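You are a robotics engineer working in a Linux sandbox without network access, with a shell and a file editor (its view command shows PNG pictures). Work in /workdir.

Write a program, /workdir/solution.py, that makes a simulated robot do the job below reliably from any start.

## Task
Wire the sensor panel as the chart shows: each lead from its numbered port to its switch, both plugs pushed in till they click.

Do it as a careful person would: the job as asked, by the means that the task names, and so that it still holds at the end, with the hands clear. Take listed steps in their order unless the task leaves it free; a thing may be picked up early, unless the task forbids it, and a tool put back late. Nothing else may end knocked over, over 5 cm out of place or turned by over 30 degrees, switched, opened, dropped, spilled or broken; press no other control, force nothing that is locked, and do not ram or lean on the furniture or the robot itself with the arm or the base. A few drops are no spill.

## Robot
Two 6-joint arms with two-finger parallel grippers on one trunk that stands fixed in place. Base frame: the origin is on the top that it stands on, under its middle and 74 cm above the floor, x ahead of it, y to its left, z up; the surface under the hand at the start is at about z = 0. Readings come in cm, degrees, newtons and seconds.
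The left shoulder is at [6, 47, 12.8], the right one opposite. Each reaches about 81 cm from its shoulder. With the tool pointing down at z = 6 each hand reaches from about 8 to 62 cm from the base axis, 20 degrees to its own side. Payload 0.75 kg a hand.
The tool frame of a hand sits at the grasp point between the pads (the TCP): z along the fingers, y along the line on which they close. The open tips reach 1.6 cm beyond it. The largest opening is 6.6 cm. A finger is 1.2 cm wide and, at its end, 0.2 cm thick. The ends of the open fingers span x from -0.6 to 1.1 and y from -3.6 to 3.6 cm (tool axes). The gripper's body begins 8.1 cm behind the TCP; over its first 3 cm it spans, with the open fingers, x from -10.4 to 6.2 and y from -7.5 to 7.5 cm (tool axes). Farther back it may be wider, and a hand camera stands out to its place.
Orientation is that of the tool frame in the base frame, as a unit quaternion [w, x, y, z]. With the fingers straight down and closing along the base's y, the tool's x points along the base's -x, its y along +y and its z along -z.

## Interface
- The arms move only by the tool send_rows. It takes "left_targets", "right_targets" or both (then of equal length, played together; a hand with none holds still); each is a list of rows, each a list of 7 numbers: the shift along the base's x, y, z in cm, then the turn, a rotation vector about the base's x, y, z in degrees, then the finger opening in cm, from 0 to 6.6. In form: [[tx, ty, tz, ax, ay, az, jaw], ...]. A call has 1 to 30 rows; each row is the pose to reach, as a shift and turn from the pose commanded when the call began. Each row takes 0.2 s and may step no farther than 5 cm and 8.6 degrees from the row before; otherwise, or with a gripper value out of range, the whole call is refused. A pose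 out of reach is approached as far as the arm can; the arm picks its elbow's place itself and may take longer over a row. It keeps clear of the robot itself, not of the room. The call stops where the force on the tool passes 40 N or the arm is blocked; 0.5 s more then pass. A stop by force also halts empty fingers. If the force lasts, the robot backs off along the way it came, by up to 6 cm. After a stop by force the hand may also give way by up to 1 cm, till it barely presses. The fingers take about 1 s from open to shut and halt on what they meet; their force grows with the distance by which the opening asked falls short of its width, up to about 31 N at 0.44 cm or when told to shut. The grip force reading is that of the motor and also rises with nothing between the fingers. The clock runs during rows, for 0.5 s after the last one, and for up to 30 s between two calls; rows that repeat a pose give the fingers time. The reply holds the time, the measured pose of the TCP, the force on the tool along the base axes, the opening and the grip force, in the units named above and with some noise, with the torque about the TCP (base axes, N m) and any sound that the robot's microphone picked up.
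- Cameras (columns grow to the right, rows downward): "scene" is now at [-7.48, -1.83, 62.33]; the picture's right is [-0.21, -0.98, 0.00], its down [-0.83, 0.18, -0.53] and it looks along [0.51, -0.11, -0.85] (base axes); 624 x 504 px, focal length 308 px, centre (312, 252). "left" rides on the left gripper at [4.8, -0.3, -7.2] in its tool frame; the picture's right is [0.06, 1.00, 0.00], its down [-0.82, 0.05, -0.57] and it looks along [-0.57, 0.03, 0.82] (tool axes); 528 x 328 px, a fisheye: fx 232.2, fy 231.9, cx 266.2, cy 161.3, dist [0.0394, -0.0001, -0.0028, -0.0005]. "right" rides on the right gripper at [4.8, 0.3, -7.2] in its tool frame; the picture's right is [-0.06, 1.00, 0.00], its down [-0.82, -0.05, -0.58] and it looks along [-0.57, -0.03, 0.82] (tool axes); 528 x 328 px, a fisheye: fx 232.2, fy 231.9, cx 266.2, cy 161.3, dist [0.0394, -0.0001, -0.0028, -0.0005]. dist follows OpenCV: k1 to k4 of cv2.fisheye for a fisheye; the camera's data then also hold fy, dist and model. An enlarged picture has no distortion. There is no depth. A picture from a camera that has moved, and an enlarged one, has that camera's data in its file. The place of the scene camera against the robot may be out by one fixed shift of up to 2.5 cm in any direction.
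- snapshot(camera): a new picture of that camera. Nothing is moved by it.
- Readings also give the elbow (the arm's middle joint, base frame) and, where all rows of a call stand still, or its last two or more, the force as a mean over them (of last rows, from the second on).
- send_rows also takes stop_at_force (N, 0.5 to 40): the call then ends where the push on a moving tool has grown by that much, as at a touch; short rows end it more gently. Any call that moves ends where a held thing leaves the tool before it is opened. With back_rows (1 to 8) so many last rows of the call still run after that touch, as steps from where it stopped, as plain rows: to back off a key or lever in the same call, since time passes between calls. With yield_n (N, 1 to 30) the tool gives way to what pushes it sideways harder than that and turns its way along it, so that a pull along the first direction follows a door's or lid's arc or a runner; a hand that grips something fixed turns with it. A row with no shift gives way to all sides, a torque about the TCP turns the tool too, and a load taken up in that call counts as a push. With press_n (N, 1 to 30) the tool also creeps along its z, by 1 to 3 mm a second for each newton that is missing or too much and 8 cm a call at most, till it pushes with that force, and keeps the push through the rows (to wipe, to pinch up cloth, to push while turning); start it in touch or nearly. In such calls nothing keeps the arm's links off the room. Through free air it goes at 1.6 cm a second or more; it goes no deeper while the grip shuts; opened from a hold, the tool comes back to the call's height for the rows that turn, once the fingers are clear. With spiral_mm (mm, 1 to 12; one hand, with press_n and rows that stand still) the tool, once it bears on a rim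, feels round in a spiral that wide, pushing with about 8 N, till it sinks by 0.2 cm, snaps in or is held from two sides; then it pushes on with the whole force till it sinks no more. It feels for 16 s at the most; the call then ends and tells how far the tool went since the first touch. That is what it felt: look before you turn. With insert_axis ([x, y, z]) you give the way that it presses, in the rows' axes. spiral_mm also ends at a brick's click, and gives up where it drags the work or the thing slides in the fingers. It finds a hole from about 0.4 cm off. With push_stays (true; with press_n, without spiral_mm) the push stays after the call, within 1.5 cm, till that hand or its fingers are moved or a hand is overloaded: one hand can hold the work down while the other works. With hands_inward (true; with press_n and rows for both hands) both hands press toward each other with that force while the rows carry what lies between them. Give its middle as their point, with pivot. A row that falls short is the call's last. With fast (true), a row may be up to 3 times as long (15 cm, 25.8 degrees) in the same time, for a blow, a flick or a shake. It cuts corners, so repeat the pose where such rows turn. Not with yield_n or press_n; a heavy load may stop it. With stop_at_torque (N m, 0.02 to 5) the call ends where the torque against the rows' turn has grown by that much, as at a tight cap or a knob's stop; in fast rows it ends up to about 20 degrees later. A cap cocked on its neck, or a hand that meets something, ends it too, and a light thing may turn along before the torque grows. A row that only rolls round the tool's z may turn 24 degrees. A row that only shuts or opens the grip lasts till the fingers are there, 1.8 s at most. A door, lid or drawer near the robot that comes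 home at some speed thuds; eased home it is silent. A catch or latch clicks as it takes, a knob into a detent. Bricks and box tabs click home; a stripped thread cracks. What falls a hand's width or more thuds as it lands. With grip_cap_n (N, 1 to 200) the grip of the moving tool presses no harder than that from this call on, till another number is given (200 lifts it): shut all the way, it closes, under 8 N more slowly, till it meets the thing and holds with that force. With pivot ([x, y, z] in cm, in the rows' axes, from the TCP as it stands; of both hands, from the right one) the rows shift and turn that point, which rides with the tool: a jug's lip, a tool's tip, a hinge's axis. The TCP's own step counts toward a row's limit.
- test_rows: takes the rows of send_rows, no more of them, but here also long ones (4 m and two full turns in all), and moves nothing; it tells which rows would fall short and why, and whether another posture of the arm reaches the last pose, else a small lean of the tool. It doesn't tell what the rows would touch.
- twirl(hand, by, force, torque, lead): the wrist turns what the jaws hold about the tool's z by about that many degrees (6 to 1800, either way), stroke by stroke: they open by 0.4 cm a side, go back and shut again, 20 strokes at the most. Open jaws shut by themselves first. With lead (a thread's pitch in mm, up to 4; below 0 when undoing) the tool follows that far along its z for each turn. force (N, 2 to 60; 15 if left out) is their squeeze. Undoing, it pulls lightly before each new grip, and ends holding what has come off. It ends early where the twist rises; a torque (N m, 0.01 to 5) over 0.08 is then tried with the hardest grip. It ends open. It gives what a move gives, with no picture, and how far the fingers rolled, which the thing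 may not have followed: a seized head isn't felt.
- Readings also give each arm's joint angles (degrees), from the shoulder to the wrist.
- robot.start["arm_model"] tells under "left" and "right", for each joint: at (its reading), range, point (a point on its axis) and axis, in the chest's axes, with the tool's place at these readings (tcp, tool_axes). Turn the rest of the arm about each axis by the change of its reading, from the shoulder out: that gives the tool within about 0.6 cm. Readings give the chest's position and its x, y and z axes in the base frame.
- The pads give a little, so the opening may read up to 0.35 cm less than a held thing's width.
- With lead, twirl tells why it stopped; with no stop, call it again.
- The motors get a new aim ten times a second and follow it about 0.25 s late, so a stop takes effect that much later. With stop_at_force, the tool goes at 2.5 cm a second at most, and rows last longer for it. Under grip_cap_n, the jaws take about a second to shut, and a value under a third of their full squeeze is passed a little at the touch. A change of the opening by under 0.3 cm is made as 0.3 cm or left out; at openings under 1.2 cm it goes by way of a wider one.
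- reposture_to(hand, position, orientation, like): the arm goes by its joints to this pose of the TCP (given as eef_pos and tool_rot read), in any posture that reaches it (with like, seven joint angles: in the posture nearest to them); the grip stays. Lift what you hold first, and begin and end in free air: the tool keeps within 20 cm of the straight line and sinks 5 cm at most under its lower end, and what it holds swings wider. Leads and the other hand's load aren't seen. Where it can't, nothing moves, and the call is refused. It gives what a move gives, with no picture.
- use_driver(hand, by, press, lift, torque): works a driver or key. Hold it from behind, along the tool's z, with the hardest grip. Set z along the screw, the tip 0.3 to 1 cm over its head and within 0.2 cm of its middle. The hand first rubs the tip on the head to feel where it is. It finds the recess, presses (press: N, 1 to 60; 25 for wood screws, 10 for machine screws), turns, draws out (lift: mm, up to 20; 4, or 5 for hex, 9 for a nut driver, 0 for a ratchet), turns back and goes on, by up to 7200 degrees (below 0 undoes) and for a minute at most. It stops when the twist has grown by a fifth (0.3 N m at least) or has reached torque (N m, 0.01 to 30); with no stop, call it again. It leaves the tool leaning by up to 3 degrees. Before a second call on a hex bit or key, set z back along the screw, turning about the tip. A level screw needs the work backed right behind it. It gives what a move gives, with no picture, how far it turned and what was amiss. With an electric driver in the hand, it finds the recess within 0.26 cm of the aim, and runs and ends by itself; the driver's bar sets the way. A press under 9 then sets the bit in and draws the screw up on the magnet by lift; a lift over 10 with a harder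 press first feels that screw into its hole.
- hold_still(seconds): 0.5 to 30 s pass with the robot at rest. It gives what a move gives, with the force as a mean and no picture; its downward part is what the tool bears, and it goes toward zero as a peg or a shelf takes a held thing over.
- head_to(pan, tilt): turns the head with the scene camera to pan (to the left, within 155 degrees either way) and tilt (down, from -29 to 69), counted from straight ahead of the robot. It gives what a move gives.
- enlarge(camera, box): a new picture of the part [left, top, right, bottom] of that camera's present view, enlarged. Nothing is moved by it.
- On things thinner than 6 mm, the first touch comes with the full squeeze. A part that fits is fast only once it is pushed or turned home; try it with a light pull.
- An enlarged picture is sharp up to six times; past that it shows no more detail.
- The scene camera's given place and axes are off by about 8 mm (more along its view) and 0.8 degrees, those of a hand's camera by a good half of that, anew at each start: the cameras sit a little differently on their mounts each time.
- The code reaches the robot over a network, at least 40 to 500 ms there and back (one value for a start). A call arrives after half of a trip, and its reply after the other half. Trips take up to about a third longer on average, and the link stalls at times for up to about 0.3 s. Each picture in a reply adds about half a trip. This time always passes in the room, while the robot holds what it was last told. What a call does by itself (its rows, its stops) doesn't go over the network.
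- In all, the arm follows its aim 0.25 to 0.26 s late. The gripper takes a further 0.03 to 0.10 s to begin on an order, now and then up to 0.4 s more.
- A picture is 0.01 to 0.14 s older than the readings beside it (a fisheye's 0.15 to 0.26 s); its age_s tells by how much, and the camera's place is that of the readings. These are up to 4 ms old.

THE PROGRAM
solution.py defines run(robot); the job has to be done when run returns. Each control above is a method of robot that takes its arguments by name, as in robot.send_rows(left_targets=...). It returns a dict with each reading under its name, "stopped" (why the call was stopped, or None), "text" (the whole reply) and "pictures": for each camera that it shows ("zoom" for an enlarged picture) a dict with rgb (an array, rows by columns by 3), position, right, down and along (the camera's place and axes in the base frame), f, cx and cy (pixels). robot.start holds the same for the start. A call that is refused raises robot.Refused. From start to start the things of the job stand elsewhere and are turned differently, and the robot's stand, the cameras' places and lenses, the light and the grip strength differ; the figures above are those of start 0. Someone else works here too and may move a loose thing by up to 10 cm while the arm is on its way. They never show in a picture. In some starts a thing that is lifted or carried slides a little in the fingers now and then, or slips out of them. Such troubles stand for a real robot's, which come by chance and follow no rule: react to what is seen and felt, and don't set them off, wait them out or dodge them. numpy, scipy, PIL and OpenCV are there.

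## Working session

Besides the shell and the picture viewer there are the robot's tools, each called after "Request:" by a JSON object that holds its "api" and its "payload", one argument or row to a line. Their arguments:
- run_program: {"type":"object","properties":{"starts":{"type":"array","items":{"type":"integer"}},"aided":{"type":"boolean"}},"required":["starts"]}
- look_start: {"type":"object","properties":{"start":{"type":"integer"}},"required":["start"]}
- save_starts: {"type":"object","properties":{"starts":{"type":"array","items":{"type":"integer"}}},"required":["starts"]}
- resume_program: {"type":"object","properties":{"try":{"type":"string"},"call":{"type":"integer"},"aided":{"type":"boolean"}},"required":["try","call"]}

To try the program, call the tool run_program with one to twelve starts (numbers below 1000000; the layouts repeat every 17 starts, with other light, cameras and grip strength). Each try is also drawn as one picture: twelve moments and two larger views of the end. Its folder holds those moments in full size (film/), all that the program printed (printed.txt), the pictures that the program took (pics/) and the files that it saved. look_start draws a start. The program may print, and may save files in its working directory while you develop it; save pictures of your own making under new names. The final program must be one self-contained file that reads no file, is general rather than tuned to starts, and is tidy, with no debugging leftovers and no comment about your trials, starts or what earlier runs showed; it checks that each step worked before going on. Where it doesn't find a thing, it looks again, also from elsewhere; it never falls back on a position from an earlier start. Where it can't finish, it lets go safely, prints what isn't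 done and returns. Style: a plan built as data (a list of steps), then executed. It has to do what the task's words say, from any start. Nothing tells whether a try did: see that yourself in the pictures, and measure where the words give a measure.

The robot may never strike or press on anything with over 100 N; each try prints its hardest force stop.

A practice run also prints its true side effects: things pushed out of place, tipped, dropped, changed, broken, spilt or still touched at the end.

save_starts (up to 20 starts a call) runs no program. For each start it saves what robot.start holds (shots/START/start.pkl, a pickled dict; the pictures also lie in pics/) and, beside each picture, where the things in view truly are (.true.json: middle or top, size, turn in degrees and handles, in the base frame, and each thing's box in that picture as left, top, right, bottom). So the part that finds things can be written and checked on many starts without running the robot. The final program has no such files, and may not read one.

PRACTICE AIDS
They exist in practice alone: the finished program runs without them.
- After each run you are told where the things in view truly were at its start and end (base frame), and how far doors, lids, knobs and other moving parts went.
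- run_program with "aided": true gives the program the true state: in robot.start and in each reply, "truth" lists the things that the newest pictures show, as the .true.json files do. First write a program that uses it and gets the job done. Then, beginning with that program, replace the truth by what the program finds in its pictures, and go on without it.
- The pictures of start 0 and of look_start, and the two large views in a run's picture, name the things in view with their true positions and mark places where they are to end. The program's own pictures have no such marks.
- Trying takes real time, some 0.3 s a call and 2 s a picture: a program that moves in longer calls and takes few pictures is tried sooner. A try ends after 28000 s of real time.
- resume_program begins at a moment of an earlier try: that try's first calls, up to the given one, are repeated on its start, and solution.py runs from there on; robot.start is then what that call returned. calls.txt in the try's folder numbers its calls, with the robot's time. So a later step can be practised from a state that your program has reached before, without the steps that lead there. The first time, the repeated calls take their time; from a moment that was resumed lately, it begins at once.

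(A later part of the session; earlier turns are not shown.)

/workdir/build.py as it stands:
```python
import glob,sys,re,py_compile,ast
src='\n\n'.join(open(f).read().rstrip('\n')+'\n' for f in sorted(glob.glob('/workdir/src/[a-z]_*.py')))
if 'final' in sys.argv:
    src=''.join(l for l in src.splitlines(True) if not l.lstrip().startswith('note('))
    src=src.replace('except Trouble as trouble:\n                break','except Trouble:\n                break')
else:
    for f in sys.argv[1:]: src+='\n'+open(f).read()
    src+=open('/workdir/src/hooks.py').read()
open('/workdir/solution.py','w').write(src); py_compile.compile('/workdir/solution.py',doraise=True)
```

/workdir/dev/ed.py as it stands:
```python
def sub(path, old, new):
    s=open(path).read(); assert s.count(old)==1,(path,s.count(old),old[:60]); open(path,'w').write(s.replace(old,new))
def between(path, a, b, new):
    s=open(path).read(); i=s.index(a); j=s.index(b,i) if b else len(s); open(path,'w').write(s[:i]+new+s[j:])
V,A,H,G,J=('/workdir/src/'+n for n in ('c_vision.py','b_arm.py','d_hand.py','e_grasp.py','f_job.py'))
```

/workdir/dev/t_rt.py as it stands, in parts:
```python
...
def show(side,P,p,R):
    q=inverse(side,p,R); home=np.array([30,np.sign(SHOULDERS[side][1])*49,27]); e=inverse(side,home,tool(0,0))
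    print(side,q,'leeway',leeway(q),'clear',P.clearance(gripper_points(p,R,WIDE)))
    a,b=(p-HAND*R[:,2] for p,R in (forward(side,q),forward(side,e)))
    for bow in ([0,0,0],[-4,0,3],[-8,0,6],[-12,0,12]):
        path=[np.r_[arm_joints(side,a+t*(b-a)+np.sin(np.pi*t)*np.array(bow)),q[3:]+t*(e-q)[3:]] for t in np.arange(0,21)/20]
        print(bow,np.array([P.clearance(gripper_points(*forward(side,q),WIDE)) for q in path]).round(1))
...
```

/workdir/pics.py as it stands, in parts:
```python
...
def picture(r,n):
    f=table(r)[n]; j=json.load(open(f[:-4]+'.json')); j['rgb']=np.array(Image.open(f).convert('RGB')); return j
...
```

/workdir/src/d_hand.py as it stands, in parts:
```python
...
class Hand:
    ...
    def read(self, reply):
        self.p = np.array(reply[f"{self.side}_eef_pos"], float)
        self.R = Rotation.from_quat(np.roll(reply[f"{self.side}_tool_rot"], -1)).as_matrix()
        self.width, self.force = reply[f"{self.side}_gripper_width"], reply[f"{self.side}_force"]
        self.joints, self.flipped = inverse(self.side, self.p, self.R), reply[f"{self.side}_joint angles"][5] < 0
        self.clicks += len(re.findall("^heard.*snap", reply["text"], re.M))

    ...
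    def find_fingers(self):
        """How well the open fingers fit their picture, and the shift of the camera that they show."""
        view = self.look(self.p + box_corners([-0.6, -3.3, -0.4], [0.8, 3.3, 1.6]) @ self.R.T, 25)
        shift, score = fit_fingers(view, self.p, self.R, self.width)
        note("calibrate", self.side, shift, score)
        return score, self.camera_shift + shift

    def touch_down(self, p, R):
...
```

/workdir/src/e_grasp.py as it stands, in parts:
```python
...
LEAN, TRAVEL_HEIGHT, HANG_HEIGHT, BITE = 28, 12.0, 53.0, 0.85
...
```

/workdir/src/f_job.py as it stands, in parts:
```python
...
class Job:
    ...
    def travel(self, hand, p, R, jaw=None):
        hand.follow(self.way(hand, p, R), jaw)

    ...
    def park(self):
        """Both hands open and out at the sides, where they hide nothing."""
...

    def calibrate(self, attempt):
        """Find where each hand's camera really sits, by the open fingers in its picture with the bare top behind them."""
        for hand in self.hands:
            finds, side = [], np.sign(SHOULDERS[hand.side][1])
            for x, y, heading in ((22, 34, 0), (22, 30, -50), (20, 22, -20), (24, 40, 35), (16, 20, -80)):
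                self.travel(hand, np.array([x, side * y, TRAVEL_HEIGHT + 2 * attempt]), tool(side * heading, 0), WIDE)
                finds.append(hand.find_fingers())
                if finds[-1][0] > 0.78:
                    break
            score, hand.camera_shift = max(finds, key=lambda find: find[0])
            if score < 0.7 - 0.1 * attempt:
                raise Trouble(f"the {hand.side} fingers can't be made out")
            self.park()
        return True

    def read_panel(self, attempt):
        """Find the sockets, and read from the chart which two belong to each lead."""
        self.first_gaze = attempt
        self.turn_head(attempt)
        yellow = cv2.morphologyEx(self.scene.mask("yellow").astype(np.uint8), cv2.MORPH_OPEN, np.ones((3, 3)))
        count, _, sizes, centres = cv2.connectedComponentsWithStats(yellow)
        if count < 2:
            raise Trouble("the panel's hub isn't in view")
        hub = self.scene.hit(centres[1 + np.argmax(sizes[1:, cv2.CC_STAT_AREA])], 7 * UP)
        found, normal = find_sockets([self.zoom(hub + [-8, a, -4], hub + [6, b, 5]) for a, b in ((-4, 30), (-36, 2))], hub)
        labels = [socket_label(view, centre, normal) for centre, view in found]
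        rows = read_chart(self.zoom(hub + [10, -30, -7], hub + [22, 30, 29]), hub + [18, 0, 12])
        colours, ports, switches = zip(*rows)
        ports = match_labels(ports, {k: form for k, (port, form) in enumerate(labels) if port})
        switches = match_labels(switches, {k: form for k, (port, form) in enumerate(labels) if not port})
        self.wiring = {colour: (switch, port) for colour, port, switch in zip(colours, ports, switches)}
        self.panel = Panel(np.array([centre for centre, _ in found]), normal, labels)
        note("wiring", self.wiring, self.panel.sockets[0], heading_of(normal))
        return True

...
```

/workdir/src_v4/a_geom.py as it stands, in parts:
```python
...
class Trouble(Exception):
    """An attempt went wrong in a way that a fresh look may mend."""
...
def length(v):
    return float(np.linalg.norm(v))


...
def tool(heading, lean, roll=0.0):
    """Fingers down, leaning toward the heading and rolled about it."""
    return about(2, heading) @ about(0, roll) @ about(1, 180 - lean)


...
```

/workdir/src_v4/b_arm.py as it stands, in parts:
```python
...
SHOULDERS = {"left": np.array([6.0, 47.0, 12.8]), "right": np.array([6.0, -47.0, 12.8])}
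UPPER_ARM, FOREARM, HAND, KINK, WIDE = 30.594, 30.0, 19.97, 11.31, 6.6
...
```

Request:
{"api": "run_program", "payload": {
  "starts": [23,19,24,2,6,11],
  "aided": true
}}

```text
start 23: the program ran to its end; ended at 47 s after 23 calls; force stops 0; side effects: none; picture: runs/034_start23/film.png
truly, at the start (base frame, cm): orange lead middle [28.6, 17.6, 0.4]; orange plug middle [33.1, 41.7, 0.7], turned -7.0 degrees; orange plug middle [22.8, -6.2, 0.8], turned 167.0 degrees; green lead middle [34.5, 1.6, 0.3]; green plug middle [33.7, 26.1, 0.7], turned 179.0 degrees; green plug middle [35.7, -22.9, 0.7], turned 6.0 degrees; yellow lead middle [12.4, 11.5, 0.3]; yellow plug middle [14.1, 36.0, 0.7], turned -1.0 degrees; yellow plug middle [10.5, -12.9, 0.7], turned 172.0 degrees; purple lead middle [25.5, 8.2, 0.3]; purple plug middle [26.1, 32.4, 0.7], turned -1.0 degrees; purple plug middle [26.3, -16.2, 0.7], turned 174.0 degrees; blue lead middle [16.1, 3.9, 0.3]; blue plug middle [18.7, 28.3, 0.7], turned 171.0 degrees; blue plug middle [13.8, -20.5, 0.7], turned -2.0 degrees; wiring chart middle [59.7, 13.1, 17.3], turned -100.0 degrees
truly, at the end (base frame, cm): orange lead middle [28.6, 17.6, 0.4]; orange plug middle [33.1, 41.7, 0.7], turned -7.0 degrees; orange plug middle [22.8, -6.2, 0.8], turned 167.0 degrees; green lead middle [34.5, 1.6, 0.3]; green plug middle [33.7, 26.1, 0.7], turned 179.0 degrees; green plug middle [35.7, -22.9, 0.7], turned 6.0 degrees; yellow lead middle [12.4, 11.5, 0.3]; yellow plug middle [14.1, 36.0, 0.7], turned -1.0 degrees; yellow plug middle [10.5, -12.9, 0.7], turned 172.0 degrees; purple lead middle [25.5, 8.2, 0.3]; purple plug middle [26.1, 32.4, 0.7], turned -1.0 degrees; purple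 plug middle [26.3, -16.2, 0.7], turned 174.0 degrees; blue lead middle [16.1, 3.9, 0.3]; blue plug middle [18.7, 28.3, 0.7], turned 171.0 degrees; blue plug middle [13.8, -20.5, 0.7], turned -2.0 degrees
left 0.85 [-0.55  0.33  0.33] | 0.72 [-0.52  0.4   0.33] | 0.76 [-0.53  0.37  0.33] | 0.76 [-0.55  0.27  0.33] | 0.84 [-0.48  0.41  0.32]
right 0.80 [-1.06 -0.18  0.15] | 0.80 [-0.96 -0.26  0.18] | 0.78 [-1.01 -0.23  0.23] | 0.77 [-1.06 -0.12  0.13] | 0.54 [-0.19  0.24 -0.02]

start 19: the program ran to its end; ended at 46 s after 23 calls; force stops 0; side effects: none; picture: runs/034_start19/film.png
truly, at the start (base frame, cm): orange lead middle [26.6, 5.9, 0.5]; orange plug middle [32.0, 29.5, 0.7], turned -5.0 degrees; orange plug middle [14.4, -14.1, 1.1], turned 118.0 degrees; green lead middle [33.6, -15.2, 0.3]; green plug middle [32.7, 9.2, 0.7], turned 179.0 degrees; green plug middle [34.8, -39.7, 0.7], turned 6.0 degrees; yellow lead middle [14.9, -1.7, 0.3]; yellow plug middle [19.0, 22.5, 0.7], turned -6.0 degrees; yellow plug middle [10.6, -25.8, 0.7], turned 166.0 degrees; purple lead middle [23.7, -5.1, 0.4]; purple plug middle [23.9, 19.3, 0.7], turned 3.0 degrees; purple plug middle [24.6, -29.5, 0.7], turned -177.0 degrees; blue lead middle [24.2, -19.2, 0.3]; blue plug middle [19.2, 4.7, 0.7], turned -171.0 degrees; blue plug middle [29.4, -43.2, 0.7], turned 14.0 degrees; wiring chart middle [60.3, -8.0, 17.3], turned -80.0 degrees
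truly, at the end (base frame, cm): orange lead middle [26.6, 5.9, 0.5]; orange plug middle [32.0, 29.5, 0.7], turned -5.0 degrees; orange plug middle [14.4, -14.1, 1.1], turned 118.0 degrees; green lead middle [33.6, -15.2, 0.3]; green plug middle [32.7, 9.2, 0.7], turned 179.0 degrees; green plug middle [34.8, -39.7, 0.7], turned 6.0 degrees; yellow lead middle [14.9, -1.7, 0.3]; yellow plug middle [19.0, 22.5, 0.7], turned -6.0 degrees; yellow plug middle [10.6, -25.8, 0.7], turned 166.0 degrees; purple lead middle [23.7, -5.1, 0.4]; purple plug middle [23.9, 19.3, 0.7], turned 3.0 degrees; purple plug middle [24.6, -29.5, 0.7], turned -177.0 degrees; blue lead middle [24.2, -19.2, 0.3]; blue plug middle [19.2, 4.7, 0.7], turned -171.0 degrees; blue plug middle [29.4, -43.2, 0.7], turned 14.0 degrees
left 0.76 [-0.35 -0.14  0.6 ] | 0.75 [-0.22 -0.2   0.59] | 0.72 [-0.31 -0.14  0.63] | 0.74 [-0.43 -0.14  0.63] | 0.77 [-0.2  -0.27  0.62]
right 0.83 [-0.29  0.1   0.11] | 0.89 [-0.3   0.    0.13] | 0.86 [-0.31  0.08  0.13] | 0.87 [-0.2   0.15  0.13] | 0.86 [-0.27 -0.09  0.17]

start 24: the program ran to its end; ended at 44 s after 23 calls; force stops 0; side effects: none; picture: runs/034_start24/film.png
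truly, at the start (base frame, cm): orange lead middle [23.4, -2.0, 0.3]; orange plug middle [23.3, 22.5, 0.7], turned 4.0 degrees; orange plug middle [23.3, -26.5, 0.7], turned 177.0 degrees; green lead middle [34.6, 5.6, 0.3]; green plug middle [34.0, 30.0, 0.7], turned 178.0 degrees; green plug middle [35.3, -18.9, 0.7], turned 5.0 degrees; yellow lead middle [12.5, -3.5, 0.3]; yellow plug middle [9.7, 20.9, 0.7], turned 10.0 degrees; yellow plug middle [15.0, -27.8, 0.7], turned -177.0 degrees; purple lead middle [36.9, -13.6, 0.3]; purple plug middle [37.3, 10.9, 0.7], turned 2.0 degrees; purple plug middle [36.3, -38.1, 0.7], turned 175.0 degrees; blue lead middle [19.7, -10.5, 0.3]; blue plug middle [18.4, 13.9, 0.7], turned -180.0 degrees; blue plug middle [21.3, -35.0, 0.7], turned 7.0 degrees; wiring chart middle [62.5, -3.0, 17.3], turned -82.0 degrees
truly, at the end (base frame, cm): orange lead middle [23.4, -2.0, 0.3]; orange plug middle [23.3, 22.5, 0.7], turned 4.0 degrees; orange plug middle [23.3, -26.5, 0.7], turned 177.0 degrees; green lead middle [34.6, 5.6, 0.3]; green plug middle [34.0, 30.0, 0.7], turned 178.0 degrees; green plug middle [35.3, -18.9, 0.7], turned 5.0 degrees; yellow lead middle [12.5, -3.5, 0.3]; yellow plug middle [9.7, 20.9, 0.7], turned 10.0 degrees; yellow plug middle [15.0, -27.8, 0.7], turned -177.0 degrees; purple lead middle [36.9, -13.6, 0.3]; purple plug middle [37.3, 10.9, 0.7], turned 2.0 degrees; purple plug middle [36.3, -38.1, 0.7], turned 175.0 degrees; blue lead middle [19.7, -10.5, 0.3]; blue plug middle [18.4, 13.9, 0.7], turned -180.0 degrees; blue plug middle [21.3, -35.0, 0.7], turned 7.0 degrees
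left 0.91 [-0.21 -0.07  0.48] | 0.92 [-0.11 -0.08  0.49] | 0.92 [-0.19 -0.07  0.51] | 0.90 [-0.28 -0.1   0.5 ] | 0.89 [-0.08 -0.09  0.47]
right 0.70 [ 0.03  0.11 -0.22] | 0.69 [ 0.03  0.03 -0.23] | 0.68 [ 0.02  0.11 -0.24] | 0.69 [ 0.07  0.17 -0.25] | 0.70 [ 0.1   0.01 -0.27]

start 2: the program ran to its end; ended at 41 s after 23 calls; force stops 0; side effects: none; picture: runs/034_start2/film.png
truly, at the start (base frame, cm): orange lead middle [26.6, 5.9, 0.5]; orange plug middle [32.0, 29.5, 0.7], turned -5.0 degrees; orange plug middle [14.4, -14.1, 1.1], turned 118.0 degrees; green lead middle [33.6, -15.2, 0.3]; green plug middle [32.7, 9.2, 0.7], turned 179.0 degrees; green plug middle [34.8, -39.7, 0.7], turned 6.0 degrees; yellow lead middle [14.9, -1.7, 0.3]; yellow plug middle [19.0, 22.5, 0.7], turned -6.0 degrees; yellow plug middle [10.6, -25.8, 0.7], turned 166.0 degrees; purple lead middle [23.7, -5.1, 0.4]; purple plug middle [23.9, 19.3, 0.7], turned 3.0 degrees; purple plug middle [24.6, -29.5, 0.7], turned -177.0 degrees; blue lead middle [24.2, -19.2, 0.3]; blue plug middle [19.2, 4.7, 0.7], turned -171.0 degrees; blue plug middle [29.4, -43.2, 0.7], turned 14.0 degrees; wiring chart middle [60.3, -8.0, 17.3], turned -80.0 degrees
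truly, at the end (base frame, cm): orange lead middle [26.6, 5.9, 0.5]; orange plug middle [32.0, 29.5, 0.7], turned -5.0 degrees; orange plug middle [14.4, -14.1, 1.1], turned 118.0 degrees; green lead middle [33.6, -15.2, 0.3]; green plug middle [32.7, 9.2, 0.7], turned 179.0 degrees; green plug middle [34.8, -39.7, 0.7], turned 6.0 degrees; yellow lead middle [14.9, -1.7, 0.3]; yellow plug middle [19.0, 22.5, 0.7], turned -6.0 degrees; yellow plug middle [10.6, -25.8, 0.7], turned 166.0 degrees; purple lead middle [23.7, -5.1, 0.4]; purple plug middle [23.9, 19.3, 0.7], turned 3.0 degrees; purple plug middle [24.6, -29.5, 0.7], turned -177.0 degrees; blue lead middle [24.2, -19.2, 0.3]; blue plug middle [19.2, 4.7, 0.7], turned -171.0 degrees; blue plug middle [29.4, -43.2, 0.7], turned 14.0 degrees
left 0.70 [-0.05  0.18  0.2 ] | 0.75 [-0.11  0.12  0.22] | 0.71 [-0.09  0.17  0.23] | 0.70 [-0.08  0.28  0.21] | 0.74 [-0.16  0.08  0.22]
right 0.83 [ 0.6   0.13 -0.68] | 0.82 [ 0.46  0.18 -0.69] | 0.82 [ 0.53  0.15 -0.69] | 0.84 [ 0.62  0.08 -0.66] | 0.83 [ 0.4   0.11 -0.66]

start 6: the program ran to its end; ended at 40 s after 23 calls; force stops 0; side effects: none; picture: runs/034_start6/film.png
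truly, at the start (base frame, cm): orange lead middle [28.6, 17.6, 0.4]; orange plug middle [33.1, 41.7, 0.7], turned -7.0 degrees; orange plug middle [22.8, -6.2, 0.8], turned 167.0 degrees; green lead middle [34.5, 1.6, 0.3]; green plug middle [33.7, 26.1, 0.7], turned 179.0 degrees; green plug middle [35.7, -22.9, 0.7], turned 6.0 degrees; yellow lead middle [12.4, 11.5, 0.3]; yellow plug middle [14.1, 36.0, 0.7], turned -1.0 degrees; yellow plug middle [10.5, -12.9, 0.7], turned 172.0 degrees; purple lead middle [25.5, 8.2, 0.3]; purple plug middle [26.1, 32.4, 0.7], turned -1.0 degrees; purple plug middle [26.3, -16.2, 0.7], turned 174.0 degrees; blue lead middle [16.1, 3.9, 0.3]; blue plug middle [18.7, 28.3, 0.7], turned 171.0 degrees; blue plug middle [13.8, -20.5, 0.7], turned -2.0 degrees; wiring chart middle [59.7, 13.1, 17.3], turned -100.0 degrees
truly, at the end (base frame, cm): orange lead middle [28.6, 17.6, 0.4]; orange plug middle [33.1, 41.7, 0.7], turned -7.0 degrees; orange plug middle [22.8, -6.2, 0.8], turned 167.0 degrees; green lead middle [34.5, 1.6, 0.3]; green plug middle [33.7, 26.1, 0.7], turned 179.0 degrees; green plug middle [35.7, -22.9, 0.7], turned 6.0 degrees; yellow lead middle [12.4, 11.5, 0.3]; yellow plug middle [14.1, 36.0, 0.7], turned -1.0 degrees; yellow plug middle [10.5, -12.9, 0.7], turned 172.0 degrees; purple lead middle [25.5, 8.2, 0.3]; purple plug middle [26.1, 32.4, 0.7], turned -1.0 degrees; purple plug middle [26.3, -16.2, 0.7], turned 174.0 degrees; blue lead middle [16.1, 3.9, 0.3]; blue plug middle [18.7, 28.3, 0.7], turned 171.0 degrees; blue plug middle [13.8, -20.5, 0.7], turned -2.0 degrees
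left 0.93 [-0.66 -0.08 -0.3 ] | 0.81 [-0.7  -0.   -0.27] | 0.92 [-0.66 -0.06 -0.27] | 0.85 [-0.6  -0.11 -0.26] | 0.93 [-0.7   0.06 -0.28]
right 0.74 [-0.01 -0.56 -0.47] | 0.76 [ 0.04 -0.52 -0.48] | 0.76 [ 0.02 -0.55 -0.46] | 0.75 [-0.12 -0.55 -0.66] | 0.72 [ 0.58 -0.12 -1.42]

start 11: the program ran to its end; ended at 45 s after 23 calls; force stops 0; side effects: none; picture: runs/034_start11/film.png
truly, at the start (base frame, cm): orange lead middle [30.3, 7.3, 0.6]; orange plug middle [30.9, 31.6, 0.7], turned 176.0 degrees; orange plug middle [36.0, -16.0, 0.7], turned 26.0 degrees; green lead middle [37.1, -10.1, 0.4]; green plug middle [37.4, 14.4, 0.7], turned 176.0 degrees; green plug middle [36.5, -34.6, 0.8], turned -10.0 degrees; yellow lead middle [22.3, 1.1, 0.3]; yellow plug middle [25.6, 25.3, 0.7], turned -5.0 degrees; yellow plug middle [18.7, -23.2, 0.7], turned 168.0 degrees; purple lead middle [35.5, -19.7, 0.3]; purple plug middle [32.2, 4.5, 0.7], turned 12.0 degrees; purple plug middle [39.3, -43.9, 0.7], turned -175.0 degrees; blue lead middle [26.3, -16.3, 0.3]; blue plug middle [24.0, 8.1, 0.7], turned -177.0 degrees; blue plug middle [29.3, -40.6, 0.7], turned 10.0 degrees; wiring chart middle [65.9, -9.8, 17.3], turned -86.0 degrees
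truly, at the end (base frame, cm): orange lead middle [30.3, 7.3, 0.6]; orange plug middle [30.9, 31.6, 0.7], turned 176.0 degrees; orange plug middle [36.0, -16.0, 0.7], turned 26.0 degrees; green lead middle [37.1, -10.1, 0.4]; green plug middle [37.4, 14.4, 0.7], turned 176.0 degrees; green plug middle [36.5, -34.6, 0.8], turned -10.0 degrees; yellow lead middle [22.3, 1.1, 0.3]; yellow plug middle [25.6, 25.3, 0.7], turned -5.0 degrees; yellow plug middle [18.7, -23.2, 0.7], turned 168.0 degrees; purple lead middle [35.5, -19.7, 0.3]; purple plug middle [32.2, 4.5, 0.7], turned 12.0 degrees; purple plug middle [39.3, -43.9, 0.7], turned -175.0 degrees; blue lead middle [26.3, -16.3, 0.3]; blue plug middle [24.0, 8.1, 0.7], turned -177.0 degrees; blue plug middle [29.3, -40.6, 0.7], turned 10.0 degrees
left 0.79 [ 0.18  0.05 -0.33] | 0.78 [ 0.11  0.13 -0.35] | 0.80 [ 0.16  0.12 -0.34] | 0.82 [ 0.26  0.03 -0.33] | 0.73 [ 0.15  0.24 -0.37]
right 0.86 [ 0.03 -0.09 -0.05] | 0.84 [ 0.11 -0.   -0.06] | 0.80 [ 0.09 -0.09 -0.02] | 0.91 [-0.05 -0.11 -0.05] | 0.77 [ 0.14  0.07 -0.04]
```

```bash
cd /workdir && cat > /tmp/e2.py <<'EOF'
exec(open('dev/ed.py').read())
between(J, "    def calibrate(self, attempt):", "    def read_panel(self, attempt):", '''    def calibrate(self, attempt):
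        """Find where each hand's camera really sits, by the open fingers in its picture with the bare top behind them."""
        for hand in self.hands:
            shifts, side = [], np.sign(SHOULDERS[hand.side][1])
            for x, y, heading in ((20, 24, 0), (22, 30, -35), (22, 35, 0)):
                self.travel(hand, np.array([x, side * y, TRAVEL_HEIGHT + attempt]), tool(side * (heading - 5 * attempt), 0), WIDE)
                shift, score = hand.find_fingers()
                if score > 0.6 - 0.05 * attempt:
                    shifts.append(shift)
            agreeing = [shift for shift in shifts if sum(length(shift - other) < 0.25 for other in shifts) > 1]
            if not agreeing:
                raise Trouble(f"the {hand.side} fingers can't be made out")
            hand.camera_shift = np.median(agreeing, 0)
            self.park()
        return True

''')
sub(H, '''        """How well the open fingers fit their picture, and the shift of the camera that they show."""''', '''        """The shift of the camera that the open fingers show, and how well they fit their picture."""''')
sub(H, "        return score, self.camera_shift + shift\n", "        return self.camera_shift + shift, score\n")
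EOF
python3 /tmp/e2.py && python3 build.py && python3 -c "import solution"
```

```text
(no output)
```

Request:
{"api": "run_program", "payload": {
  "starts": [23,18,22,25,27,30,31,32,33],
  "aided": true
}}

```text
start 23: the program ran to its end; ended at 908 s after 557 calls; force stops 0; side effects: none; picture: runs/035_start23/film.png
truly, at the start (base frame, cm): orange lead middle [28.6, 17.6, 0.4]; orange plug middle [33.1, 41.7, 0.7], turned -7.0 degrees; orange plug middle [22.8, -6.2, 0.8], turned 167.0 degrees; green lead middle [34.5, 1.6, 0.3]; green plug middle [33.7, 26.1, 0.7], turned 179.0 degrees; green plug middle [35.7, -22.9, 0.7], turned 6.0 degrees; yellow lead middle [12.4, 11.5, 0.3]; yellow plug middle [14.1, 36.0, 0.7], turned -1.0 degrees; yellow plug middle [10.5, -12.9, 0.7], turned 172.0 degrees; purple lead middle [25.5, 8.2, 0.3]; purple plug middle [26.1, 32.4, 0.7], turned -1.0 degrees; purple plug middle [26.3, -16.2, 0.7], turned 174.0 degrees; blue lead middle [16.1, 3.9, 0.3]; blue plug middle [18.7, 28.3, 0.7], turned 171.0 degrees; blue plug middle [13.8, -20.5, 0.7], turned -2.0 degrees; wiring chart middle [59.7, 13.1, 17.3], turned -100.0 degrees
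truly, at the end (base frame, cm): orange lead middle [25.0, 23.5, 2.6]; orange plug middle [37.8, 18.5, 5.0], turned 89.0 degrees; orange plug middle [37.8, 27.0, 5.0], turned -92.0 degrees; green lead middle [26.0, 4.6, 2.2]; green plug middle [37.8, -7.0, 5.0], turned 89.0 degrees; green plug middle [37.8, 15.1, 5.0], turned 89.0 degrees; yellow lead middle [25.9, 24.0, 3.2]; yellow plug middle [37.7, 34.9, 5.0], turned -84.0 degrees; yellow plug middle [37.8, 11.7, 5.0], turned -92.0 degrees; purple lead middle [26.9, -9.6, 2.6]; purple plug middle [37.8, 4.9, 5.0], turned -91.0 degrees; purple plug middle [37.8, -22.0, 5.0], turned -83.0 degrees; blue lead middle [25.2, -6.6, 2.6]; blue plug middle [37.8, 1.5, 5.0], turned -91.0 degrees; blue plug middle [37.8, -14.5, 5.0], turned 85.0 degrees
plug_in: another lead lies across the yellow plug
All leads are plugged in as the chart shows.

start 18: the program ran to its end; ended at 948 s after 658 calls; force stops 0; side effects: none; picture: runs/035_start18/film.png
truly, at the start (base frame, cm): orange lead middle [42.1, -2.7, 0.5]; orange plug middle [40.0, 21.7, 0.7], turned -172.0 degrees; orange plug middle [42.9, -27.2, 0.7], turned 8.0 degrees; green lead middle [38.5, 15.7, 0.3]; green plug middle [39.9, 40.2, 0.7], turned 174.0 degrees; green plug middle [38.0, -8.8, 0.7], turned 1.0 degrees; yellow lead middle [16.8, 5.7, 0.3]; yellow plug middle [15.5, 30.2, 0.7], turned 6.0 degrees; yellow plug middle [17.9, -18.8, 0.7], turned 179.0 degrees; purple lead middle [41.4, 7.2, 0.3]; purple plug middle [37.9, 31.4, 0.7], turned 4.0 degrees; purple plug middle [43.6, -17.1, 0.7], turned 179.0 degrees; blue lead middle [30.1, -3.5, 0.3]; blue plug middle [25.3, 20.5, 0.7], turned -172.0 degrees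; blue plug middle [35.1, -27.5, 0.7], turned 15.0 degrees; wiring chart middle [63.1, 14.7, 17.3], turned -93.0 degrees
truly, at the end (base frame, cm): orange lead middle [30.0, 18.3, 2.4]; orange plug middle [42.8, 22.0, 5.0], turned -89.0 degrees; orange plug middle [42.8, 13.5, 5.0], turned -91.0 degrees; green lead middle [36.8, -5.0, 3.3]; green plug middle [42.8, 10.1, 5.0], turned 72.0 degrees; green plug middle [42.8, -12.0, 5.0], turned -88.0 degrees; yellow lead middle [31.1, 19.8, 2.9]; yellow plug middle [42.7, 30.0, 5.0], turned 88.0 degrees; yellow plug middle [42.8, 6.7, 5.0], turned -90.0 degrees; purple lead middle [34.0, -15.9, 4.6]; purple plug middle [42.8, -0.1, 5.0], turned 90.0 degrees; purple plug middle [42.8, -27.0, 5.0], turned 92.0 degrees; blue lead middle [30.4, -13.0, 2.6]; blue plug middle [42.8, -3.5, 5.0], turned 90.0 degrees; blue plug middle [42.8, -19.5, 5.0], turned 88.0 degrees
plug_in: another lead lies across the blue plug
plug_in: the blue plug has slipped out
The purple plug has come out of its socket.
plug_in: stopped in row 6 (left hand): the held thing left the tool; the commanded pose is now the measured one
plug_in: the purple plug has moved
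All leads are plugged in as the chart shows.

start 22: the program ran to its end; ended at 733 s after 480 calls; force stops 0; side effects: none; picture: runs/035_start22/film.png
truly, at the start (base frame, cm): orange lead middle [26.0, 15.2, 0.3]; orange plug middle [23.8, 39.6, 0.7], turned 9.0 degrees; orange plug middle [27.8, -9.2, 0.7], turned -179.0 degrees; green lead middle [36.7, 2.9, 0.4]; green plug middle [35.2, 27.0, 0.7], turned 171.0 degrees; green plug middle [38.6, -21.2, 0.7], turned -2.0 degrees; yellow lead middle [19.8, 14.9, 0.3]; yellow plug middle [17.5, 39.3, 0.7], turned 9.0 degrees; yellow plug middle [21.9, -9.5, 0.7], turned -178.0 degrees; purple lead middle [33.9, -5.6, 0.3]; purple plug middle [40.1, 18.0, 0.7], turned -14.0 degrees; purple plug middle [30.8, -29.8, 0.7], turned 174.0 degrees; blue lead middle [25.1, -0.6, 0.5]; blue plug middle [27.3, 23.8, 0.8], turned -179.0 degrees; blue plug middle [23.7, -25.1, 0.7], turned 1.0 degrees; wiring chart middle [65.8, 6.0, 17.3], turned -103.0 degrees
truly, at the end (base frame, cm): orange lead middle [29.9, 18.6, 2.8]; orange plug middle [42.7, 22.0, 5.0], turned 86.0 degrees; orange plug middle [42.8, 13.5, 5.0], turned -90.0 degrees; green lead middle [31.0, -0.4, 2.2]; green plug middle [42.8, 10.1, 5.0], turned 86.0 degrees; green plug middle [42.8, -12.0, 5.0], turned 95.0 degrees; yellow lead middle [30.9, 19.5, 3.4]; yellow plug middle [42.8, 30.1, 5.0], turned 89.0 degrees; yellow plug middle [42.8, 6.8, 5.0], turned -92.0 degrees; purple lead middle [31.5, -13.9, 2.6]; purple plug middle [42.8, -0.1, 5.0], turned -89.0 degrees; purple plug middle [42.7, -27.0, 5.0], turned 100.0 degrees; blue lead middle [30.3, -12.2, 2.9]; blue plug middle [42.8, -3.5, 5.0], turned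 91.0 degrees; blue plug middle [42.8, -19.5, 5.0], turned 88.0 degrees
plug_in: another lead lies across the yellow plug
All leads are plugged in as the chart shows.

start 25: the program ran to its end; ended at 756 s after 551 calls; force stops 0; side effects: none; picture: runs/035_start25/film.png
truly, at the start (base frame, cm): orange lead middle [23.3, 1.2, 0.3]; orange plug middle [22.8, 25.6, 0.7], turned 4.0 degrees; orange plug middle [23.6, -23.3, 0.7], turned 177.0 degrees; green lead middle [33.7, -16.2, 0.3]; green plug middle [35.9, 8.2, 0.7], turned 174.0 degrees; green plug middle [31.8, -40.6, 0.7], turned -1.0 degrees; yellow lead middle [14.8, -7.0, 0.3]; yellow plug middle [13.8, 17.5, 0.7], turned 6.0 degrees; yellow plug middle [15.6, -31.5, 0.7], turned 179.0 degrees; purple lead middle [35.0, -4.0, 0.4]; purple plug middle [34.3, 20.3, 0.7], turned -2.0 degrees; purple plug middle [34.6, -28.2, 0.7], turned 170.0 degrees; blue lead middle [28.5, -5.4, 0.3]; blue plug middle [28.6, 19.0, 0.7], turned 177.0 degrees; blue plug middle [28.7, -29.9, 0.7], turned 4.0 degrees; wiring chart middle [62.2, -18.1, 17.3], turned -93.0 degrees
truly, at the end (base frame, cm): orange lead middle [25.1, 3.6, 2.4]; orange plug middle [37.8, 7.0, 5.0], turned 90.0 degrees; orange plug middle [37.8, -1.5, 5.0], turned -91.0 degrees; green lead middle [26.4, -14.3, 3.1]; green plug middle [37.8, -4.9, 4.9], turned -88.0 degrees; green plug middle [37.7, -27.0, 5.0], turned 94.0 degrees; yellow lead middle [26.0, 4.6, 2.8]; yellow plug middle [37.8, 15.0, 5.0], turned 87.0 degrees; yellow plug middle [37.8, -8.3, 5.0], turned -91.0 degrees; purple lead middle [26.5, -28.4, 2.6]; purple plug middle [37.8, -15.1, 5.0], turned -90.0 degrees; purple plug middle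 [37.7, -42.0, 5.0], turned -89.0 degrees; blue lead middle [25.2, -26.6, 2.6]; blue plug middle [37.7, -18.5, 5.1], turned -91.0 degrees; blue plug middle [37.7, -34.5, 5.0], turned 92.0 degrees
plug_in: stopped in row 4 (left hand): the held thing left the tool; the commanded pose is now the measured one
plug_in: the fingers didn't close on the green plug alone
plug_in: another lead lies across the blue plug
All leads are plugged in as the chart shows.

start 27: the program ran to its end; ended at 824 s after 466 calls; force stops 0; side effects: none; picture: runs/035_start27/film.png
truly, at the start (base frame, cm): orange lead middle [27.7, 6.6, 0.3]; orange plug middle [27.7, 31.1, 0.7], turned 3.0 degrees; orange plug middle [27.5, -17.9, 0.7], turned 176.0 degrees; green lead middle [41.1, -1.9, 0.3]; green plug middle [43.6, 22.5, 0.7], turned 171.0 degrees; green plug middle [38.8, -26.3, 0.7], turned -2.0 degrees; yellow lead middle [18.5, 3.4, 0.3]; yellow plug middle [17.1, 27.8, 0.7], turned 7.0 degrees; yellow plug middle [19.7, -21.1, 0.7], turned 180.0 degrees; purple lead middle [31.5, -1.1, 0.3]; purple plug middle [32.6, 23.3, 0.7], turned 1.0 degrees; purple plug middle [30.1, -25.6, 0.7], turned 174.0 degrees; blue lead middle [23.0, -10.6, 0.3]; blue plug middle [24.4, 13.9, 0.7], turned 174.0 degrees; blue plug middle [21.9, -35.1, 0.7], turned 1.0 degrees; wiring chart middle [62.6, -7.9, 17.3], turned -92.0 degrees
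truly, at the end (base frame, cm): orange lead middle [30.0, 13.1, 2.4]; orange plug middle [42.8, 17.0, 5.0], turned -89.0 degrees; orange plug middle [42.8, 8.5, 5.0], turned -91.0 degrees; green lead middle [31.0, -5.5, 2.3]; green plug middle [42.8, 5.1, 5.0], turned 90.0 degrees; green plug middle [42.8, -17.0, 5.0], turned 92.0 degrees; yellow lead middle [30.8, 14.1, 3.0]; yellow plug middle [42.8, 25.0, 4.9], turned -83.0 degrees; yellow plug middle [42.8, 1.7, 5.0], turned -90.0 degrees; purple lead middle [31.5, -18.7, 2.7]; purple plug middle [42.8, -5.1, 5.0], turned -89.0 degrees; purple plug middle [42.8, -32.0, 5.0], turned 46.0 degrees; blue lead middle [30.1, -16.4, 2.7]; blue plug middle [42.8, -8.5, 5.0], turned -90.0 degrees; blue plug middle [42.7, -24.5, 5.0], turned -92.0 degrees
plug_in: the fingers didn't close on the purple plug alone
All leads are plugged in as the chart shows.

start 30: the program ran to its end; ended at 1078 s after 830 calls; force stops 0; side effects: none; picture: runs/035_start30/film.png
truly, at the start (base frame, cm): orange lead middle [40.4, 13.8, 0.3]; orange plug middle [39.9, 38.4, 0.7], turned 5.0 degrees; orange plug middle [40.0, -10.6, 0.7], turned 176.0 degrees; green lead middle [39.3, 3.9, 0.4]; green plug middle [37.9, 28.1, 0.7], turned -2.0 degrees; green plug middle [42.8, -20.3, 0.7], turned -177.0 degrees; yellow lead middle [21.8, 9.6, 0.3]; yellow plug middle [22.8, 34.1, 0.7], turned 1.0 degrees; yellow plug middle [20.7, -14.9, 0.7], turned 174.0 degrees; purple lead middle [31.4, -6.0, 0.3]; purple plug middle [31.3, 18.5, 0.7], turned 3.0 degrees; purple plug middle [31.3, -30.5, 0.7], turned 176.0 degrees; blue lead middle [26.0, -4.5, 0.3]; blue plug middle [26.3, 20.0, 0.7], turned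 176.0 degrees; blue plug middle [26.0, -29.0, 0.7], turned 3.0 degrees; wiring chart middle [67.9, 0.3, 17.3], turned -86.0 degrees
truly, at the end (base frame, cm): orange lead middle [26.6, 4.3, 1.3]; orange plug middle [42.8, 17.0, 5.0], turned 88.0 degrees; orange plug middle [13.6, -11.6, 0.7], turned 93.0 degrees; green lead middle [31.0, -6.2, 2.2]; green plug middle [42.8, 5.1, 5.0], turned -88.0 degrees; green plug middle [42.8, -17.0, 5.0], turned -90.0 degrees; yellow lead middle [31.5, 15.2, 2.6]; yellow plug middle [42.8, 25.0, 5.0], turned 86.0 degrees; yellow plug middle [42.8, 1.7, 5.0], turned 89.0 degrees; purple lead middle [31.3, -18.5, 3.0]; purple plug middle [42.8, -5.2, 5.0], turned -87.0 degrees; purple plug middle [42.8, -31.9, 5.0], turned -95.0 degrees; blue lead middle [30.1, -17.1, 3.2]; blue plug middle [42.8, -24.5, 5.0], turned 95.0 degrees; blue plug middle [42.8, -8.5, 5.0], turned 84.0 degrees
plug_in: the orange lead can't be taken where it lies
plug_in: the orange lead can't be taken where it lies
plug_in: the orange lead can't be taken where it lies
plug_in: the orange lead can't be taken where it lies
plug_in: the orange lead can't be taken where it lies
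plug_in: the right arm fell short
plug_in: another lead lies across the yellow plug
plug_in: another lead lies across the yellow plug
plug_in: the orange lead can't be taken where it lies
plug_in: the orange lead can't be taken where it lies
plug_in: the orange lead can't be taken where it lies
plug_in: the orange lead can't be taken where it lies
plug_in: the orange lead can't be taken where it lies
plug_in: the orange lead can't be taken where it lies
plug_in: the orange lead can't be taken where it lies
plug_in: the orange lead can't be taken where it lies
plug_in: the orange lead can't be taken where it lies
plug_in: the orange lead can't be taken where it lies
plug_in: the orange lead can't be taken where it lies
plug_in: the orange lead can't be taken where it lies
Not done: the orange lead isn't in socket 3 from the left.

start 31: the program ran to its end; ended at 974 s after 627 calls; force stops 0; side effects: none; picture: runs/035_start31/film.png
truly, at the start (base frame, cm): orange lead middle [19.8, 1.4, 0.3]; orange plug middle [19.6, 25.8, 0.7], turned 4.0 degrees; orange plug middle [19.8, -23.1, 0.7], turned 177.0 degrees; green lead middle [29.7, -13.4, 0.4]; green plug middle [27.8, 10.9, 0.7], turned 180.0 degrees; green plug middle [31.9, -37.7, 0.7], turned 6.0 degrees; yellow lead middle [8.6, -10.0, 0.3]; yellow plug middle [6.0, 14.3, 0.7], turned 9.0 degrees; yellow plug middle [11.0, -34.4, 0.7], turned -178.0 degrees; purple lead middle [29.7, 1.6, 0.3]; purple plug middle [29.9, 26.0, 0.7], turned 2.0 degrees; purple plug middle [28.9, -22.9, 0.7], turned 175.0 degrees; blue lead middle [15.8, -7.0, 0.3]; blue plug middle [15.1, 17.5, 0.7], turned 179.0 degrees; blue plug middle [16.8, -31.5, 0.7], turned 5.0 degrees; wiring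 chart middle [55.9, -0.5, 17.3], turned -78.0 degrees
truly, at the end (base frame, cm): orange lead middle [20.2, 9.1, 2.3]; orange plug middle [32.8, 12.0, 5.0], turned 88.0 degrees; orange plug middle [32.8, 3.5, 5.0], turned -90.0 degrees; green lead middle [20.9, -10.2, 2.6]; green plug middle [32.8, -22.0, 5.0], turned 89.0 degrees; green plug middle [32.8, 0.1, 5.0], turned 92.0 degrees; yellow lead middle [20.9, 9.0, 3.0]; yellow plug middle [32.8, 20.0, 5.0], turned 89.0 degrees; yellow plug middle [32.8, -3.3, 5.0], turned 92.0 degrees; purple lead middle [22.8, -25.4, 2.7]; purple plug middle [32.8, -10.1, 5.0], turned 92.0 degrees; purple plug middle [32.8, -37.0, 5.0], turned -131.0 degrees; blue lead middle [21.2, -19.1, 2.4]; blue plug middle [32.8, -13.5, 5.0], turned -106.0 degrees; blue plug middle [32.7, -29.4, 5.0], turned 93.0 degrees
plug_in: another lead lies across the blue plug
plug_in: another lead lies across the blue plug
plug_in: the fingers missed the blue cord
All leads are plugged in as the chart shows.

start 32: the program ran to its end; ended at 843 s after 614 calls; force stops 0; side effects: none; picture: runs/035_start32/film.png
truly, at the start (base frame, cm): orange lead middle [35.2, 10.2, 0.5]; orange plug middle [38.1, 34.1, 0.7], turned -17.0 degrees; orange plug middle [37.5, -14.1, 0.7], turned -169.0 degrees; green lead middle [43.7, 11.2, 0.3]; green plug middle [45.9, 35.6, 0.7], turned 172.0 degrees; green plug middle [41.7, -13.2, 0.7], turned -1.0 degrees; yellow lead middle [18.7, -3.0, 0.3]; yellow plug middle [20.6, 21.4, 0.7], turned -1.0 degrees; yellow plug middle [16.6, -27.4, 0.7], turned 172.0 degrees; purple lead middle [38.9, -12.2, 0.3]; purple plug middle [41.0, 12.2, 0.7], turned -2.0 degrees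; purple plug middle [36.7, -36.6, 0.7], turned 172.0 degrees; blue lead middle [35.5, -4.1, 0.3]; blue plug middle [41.3, 19.5, 0.7], turned 156.0 degrees; blue plug middle [31.7, -28.2, 0.7], turned -7.0 degrees; wiring chart middle [67.0, -1.1, 17.3], turned -82.0 degrees
truly, at the end (base frame, cm): orange lead middle [30.0, 13.3, 2.4]; orange plug middle [42.8, 17.0, 5.0], turned -68.0 degrees; orange plug middle [42.8, 8.5, 5.0], turned -89.0 degrees; green lead middle [37.0, -2.2, 2.3]; green plug middle [42.8, 5.1, 5.0], turned 105.0 degrees; green plug middle [42.8, -17.0, 4.9], turned 92.0 degrees; yellow lead middle [30.9, 14.0, 3.0]; yellow plug middle [42.7, 25.0, 5.0], turned -89.0 degrees; yellow plug middle [42.8, 1.7, 5.1], turned -86.0 degrees; purple lead middle [31.8, -17.8, 2.4]; purple plug middle [42.8, -5.1, 5.0], turned -92.0 degrees; purple plug middle [42.7, -32.0, 5.0], turned -94.0 degrees; blue lead middle [30.4, -16.5, 2.3]; blue plug middle [42.8, -8.5, 5.0], turned -90.0 degrees; blue plug middle [42.8, -24.5, 4.9], turned -107.0 degrees
plug_in: the fingers didn't close on the orange plug alone
All leads are plugged in as the chart shows.

start 33: the program ran to its end; ended at 1009 s after 559 calls; force stops 1, the hardest at 40 N; side effects: none; picture: runs/035_start33/film.png
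truly, at the start (base frame, cm): orange lead middle [40.4, 14.5, 0.3]; orange plug middle [40.8, 39.0, 0.7], turned 2.0 degrees; orange plug middle [39.8, -10.0, 0.7], turned 175.0 degrees; green lead middle [36.5, 1.3, 0.3]; green plug middle [36.3, 25.8, 0.7], turned 177.0 degrees; green plug middle [37.0, -23.2, 0.7], turned 4.0 degrees; yellow lead middle [18.1, 15.8, 0.3]; yellow plug middle [19.8, 40.2, 0.7], turned -1.0 degrees; yellow plug middle [16.2, -8.6, 0.7], turned 172.0 degrees; purple lead middle [29.8, 6.0, 0.3]; purple plug middle [29.6, 30.5, 0.7], turned 4.0 degrees; purple plug middle [29.8, -18.5, 0.7], turned 177.0 degrees; blue lead middle [25.2, -7.3, 0.3]; blue plug middle [23.1, 17.1, 0.7], turned -178.0 degrees; blue plug middle [27.6, -31.7, 0.7], turned 9.0 degrees; wiring chart middle [66.6, -5.3, 17.3], turned -94.0 degrees
truly, at the end (base frame, cm): orange lead middle [30.1, 17.9, 2.5]; orange plug middle [42.8, 22.0, 5.0], turned 90.0 degrees; orange plug middle [42.8, 13.5, 5.0], turned 91.0 degrees; green lead middle [31.0, -0.9, 2.2]; green plug middle [42.8, 10.1, 5.0], turned -90.0 degrees; green plug middle [42.8, -12.0, 5.0], turned 91.0 degrees; yellow lead middle [30.9, 18.9, 3.0]; yellow plug middle [42.8, 6.7, 5.0], turned -65.0 degrees; yellow plug middle [42.8, 30.0, 5.0], turned -93.0 degrees; purple lead middle [31.6, -13.3, 2.4]; purple plug middle [42.8, -0.1, 5.0], turned -88.0 degrees; purple plug middle [42.8, -27.0, 5.0], turned -100.0 degrees; blue lead middle [30.1, -11.3, 2.7]; blue plug middle [42.8, -3.5, 5.0], turned -89.0 degrees; blue plug middle [42.8, -19.5, 5.0], turned 96.0 degrees
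plug_in: stopped in row 1 (left hand): the force on the tool passed its limit at 40 N (the readings are from after the stop); the commanded pose is now the measured one
The blue plug isn't home in its socket.
All leads are plugged in as the chart shows.
```

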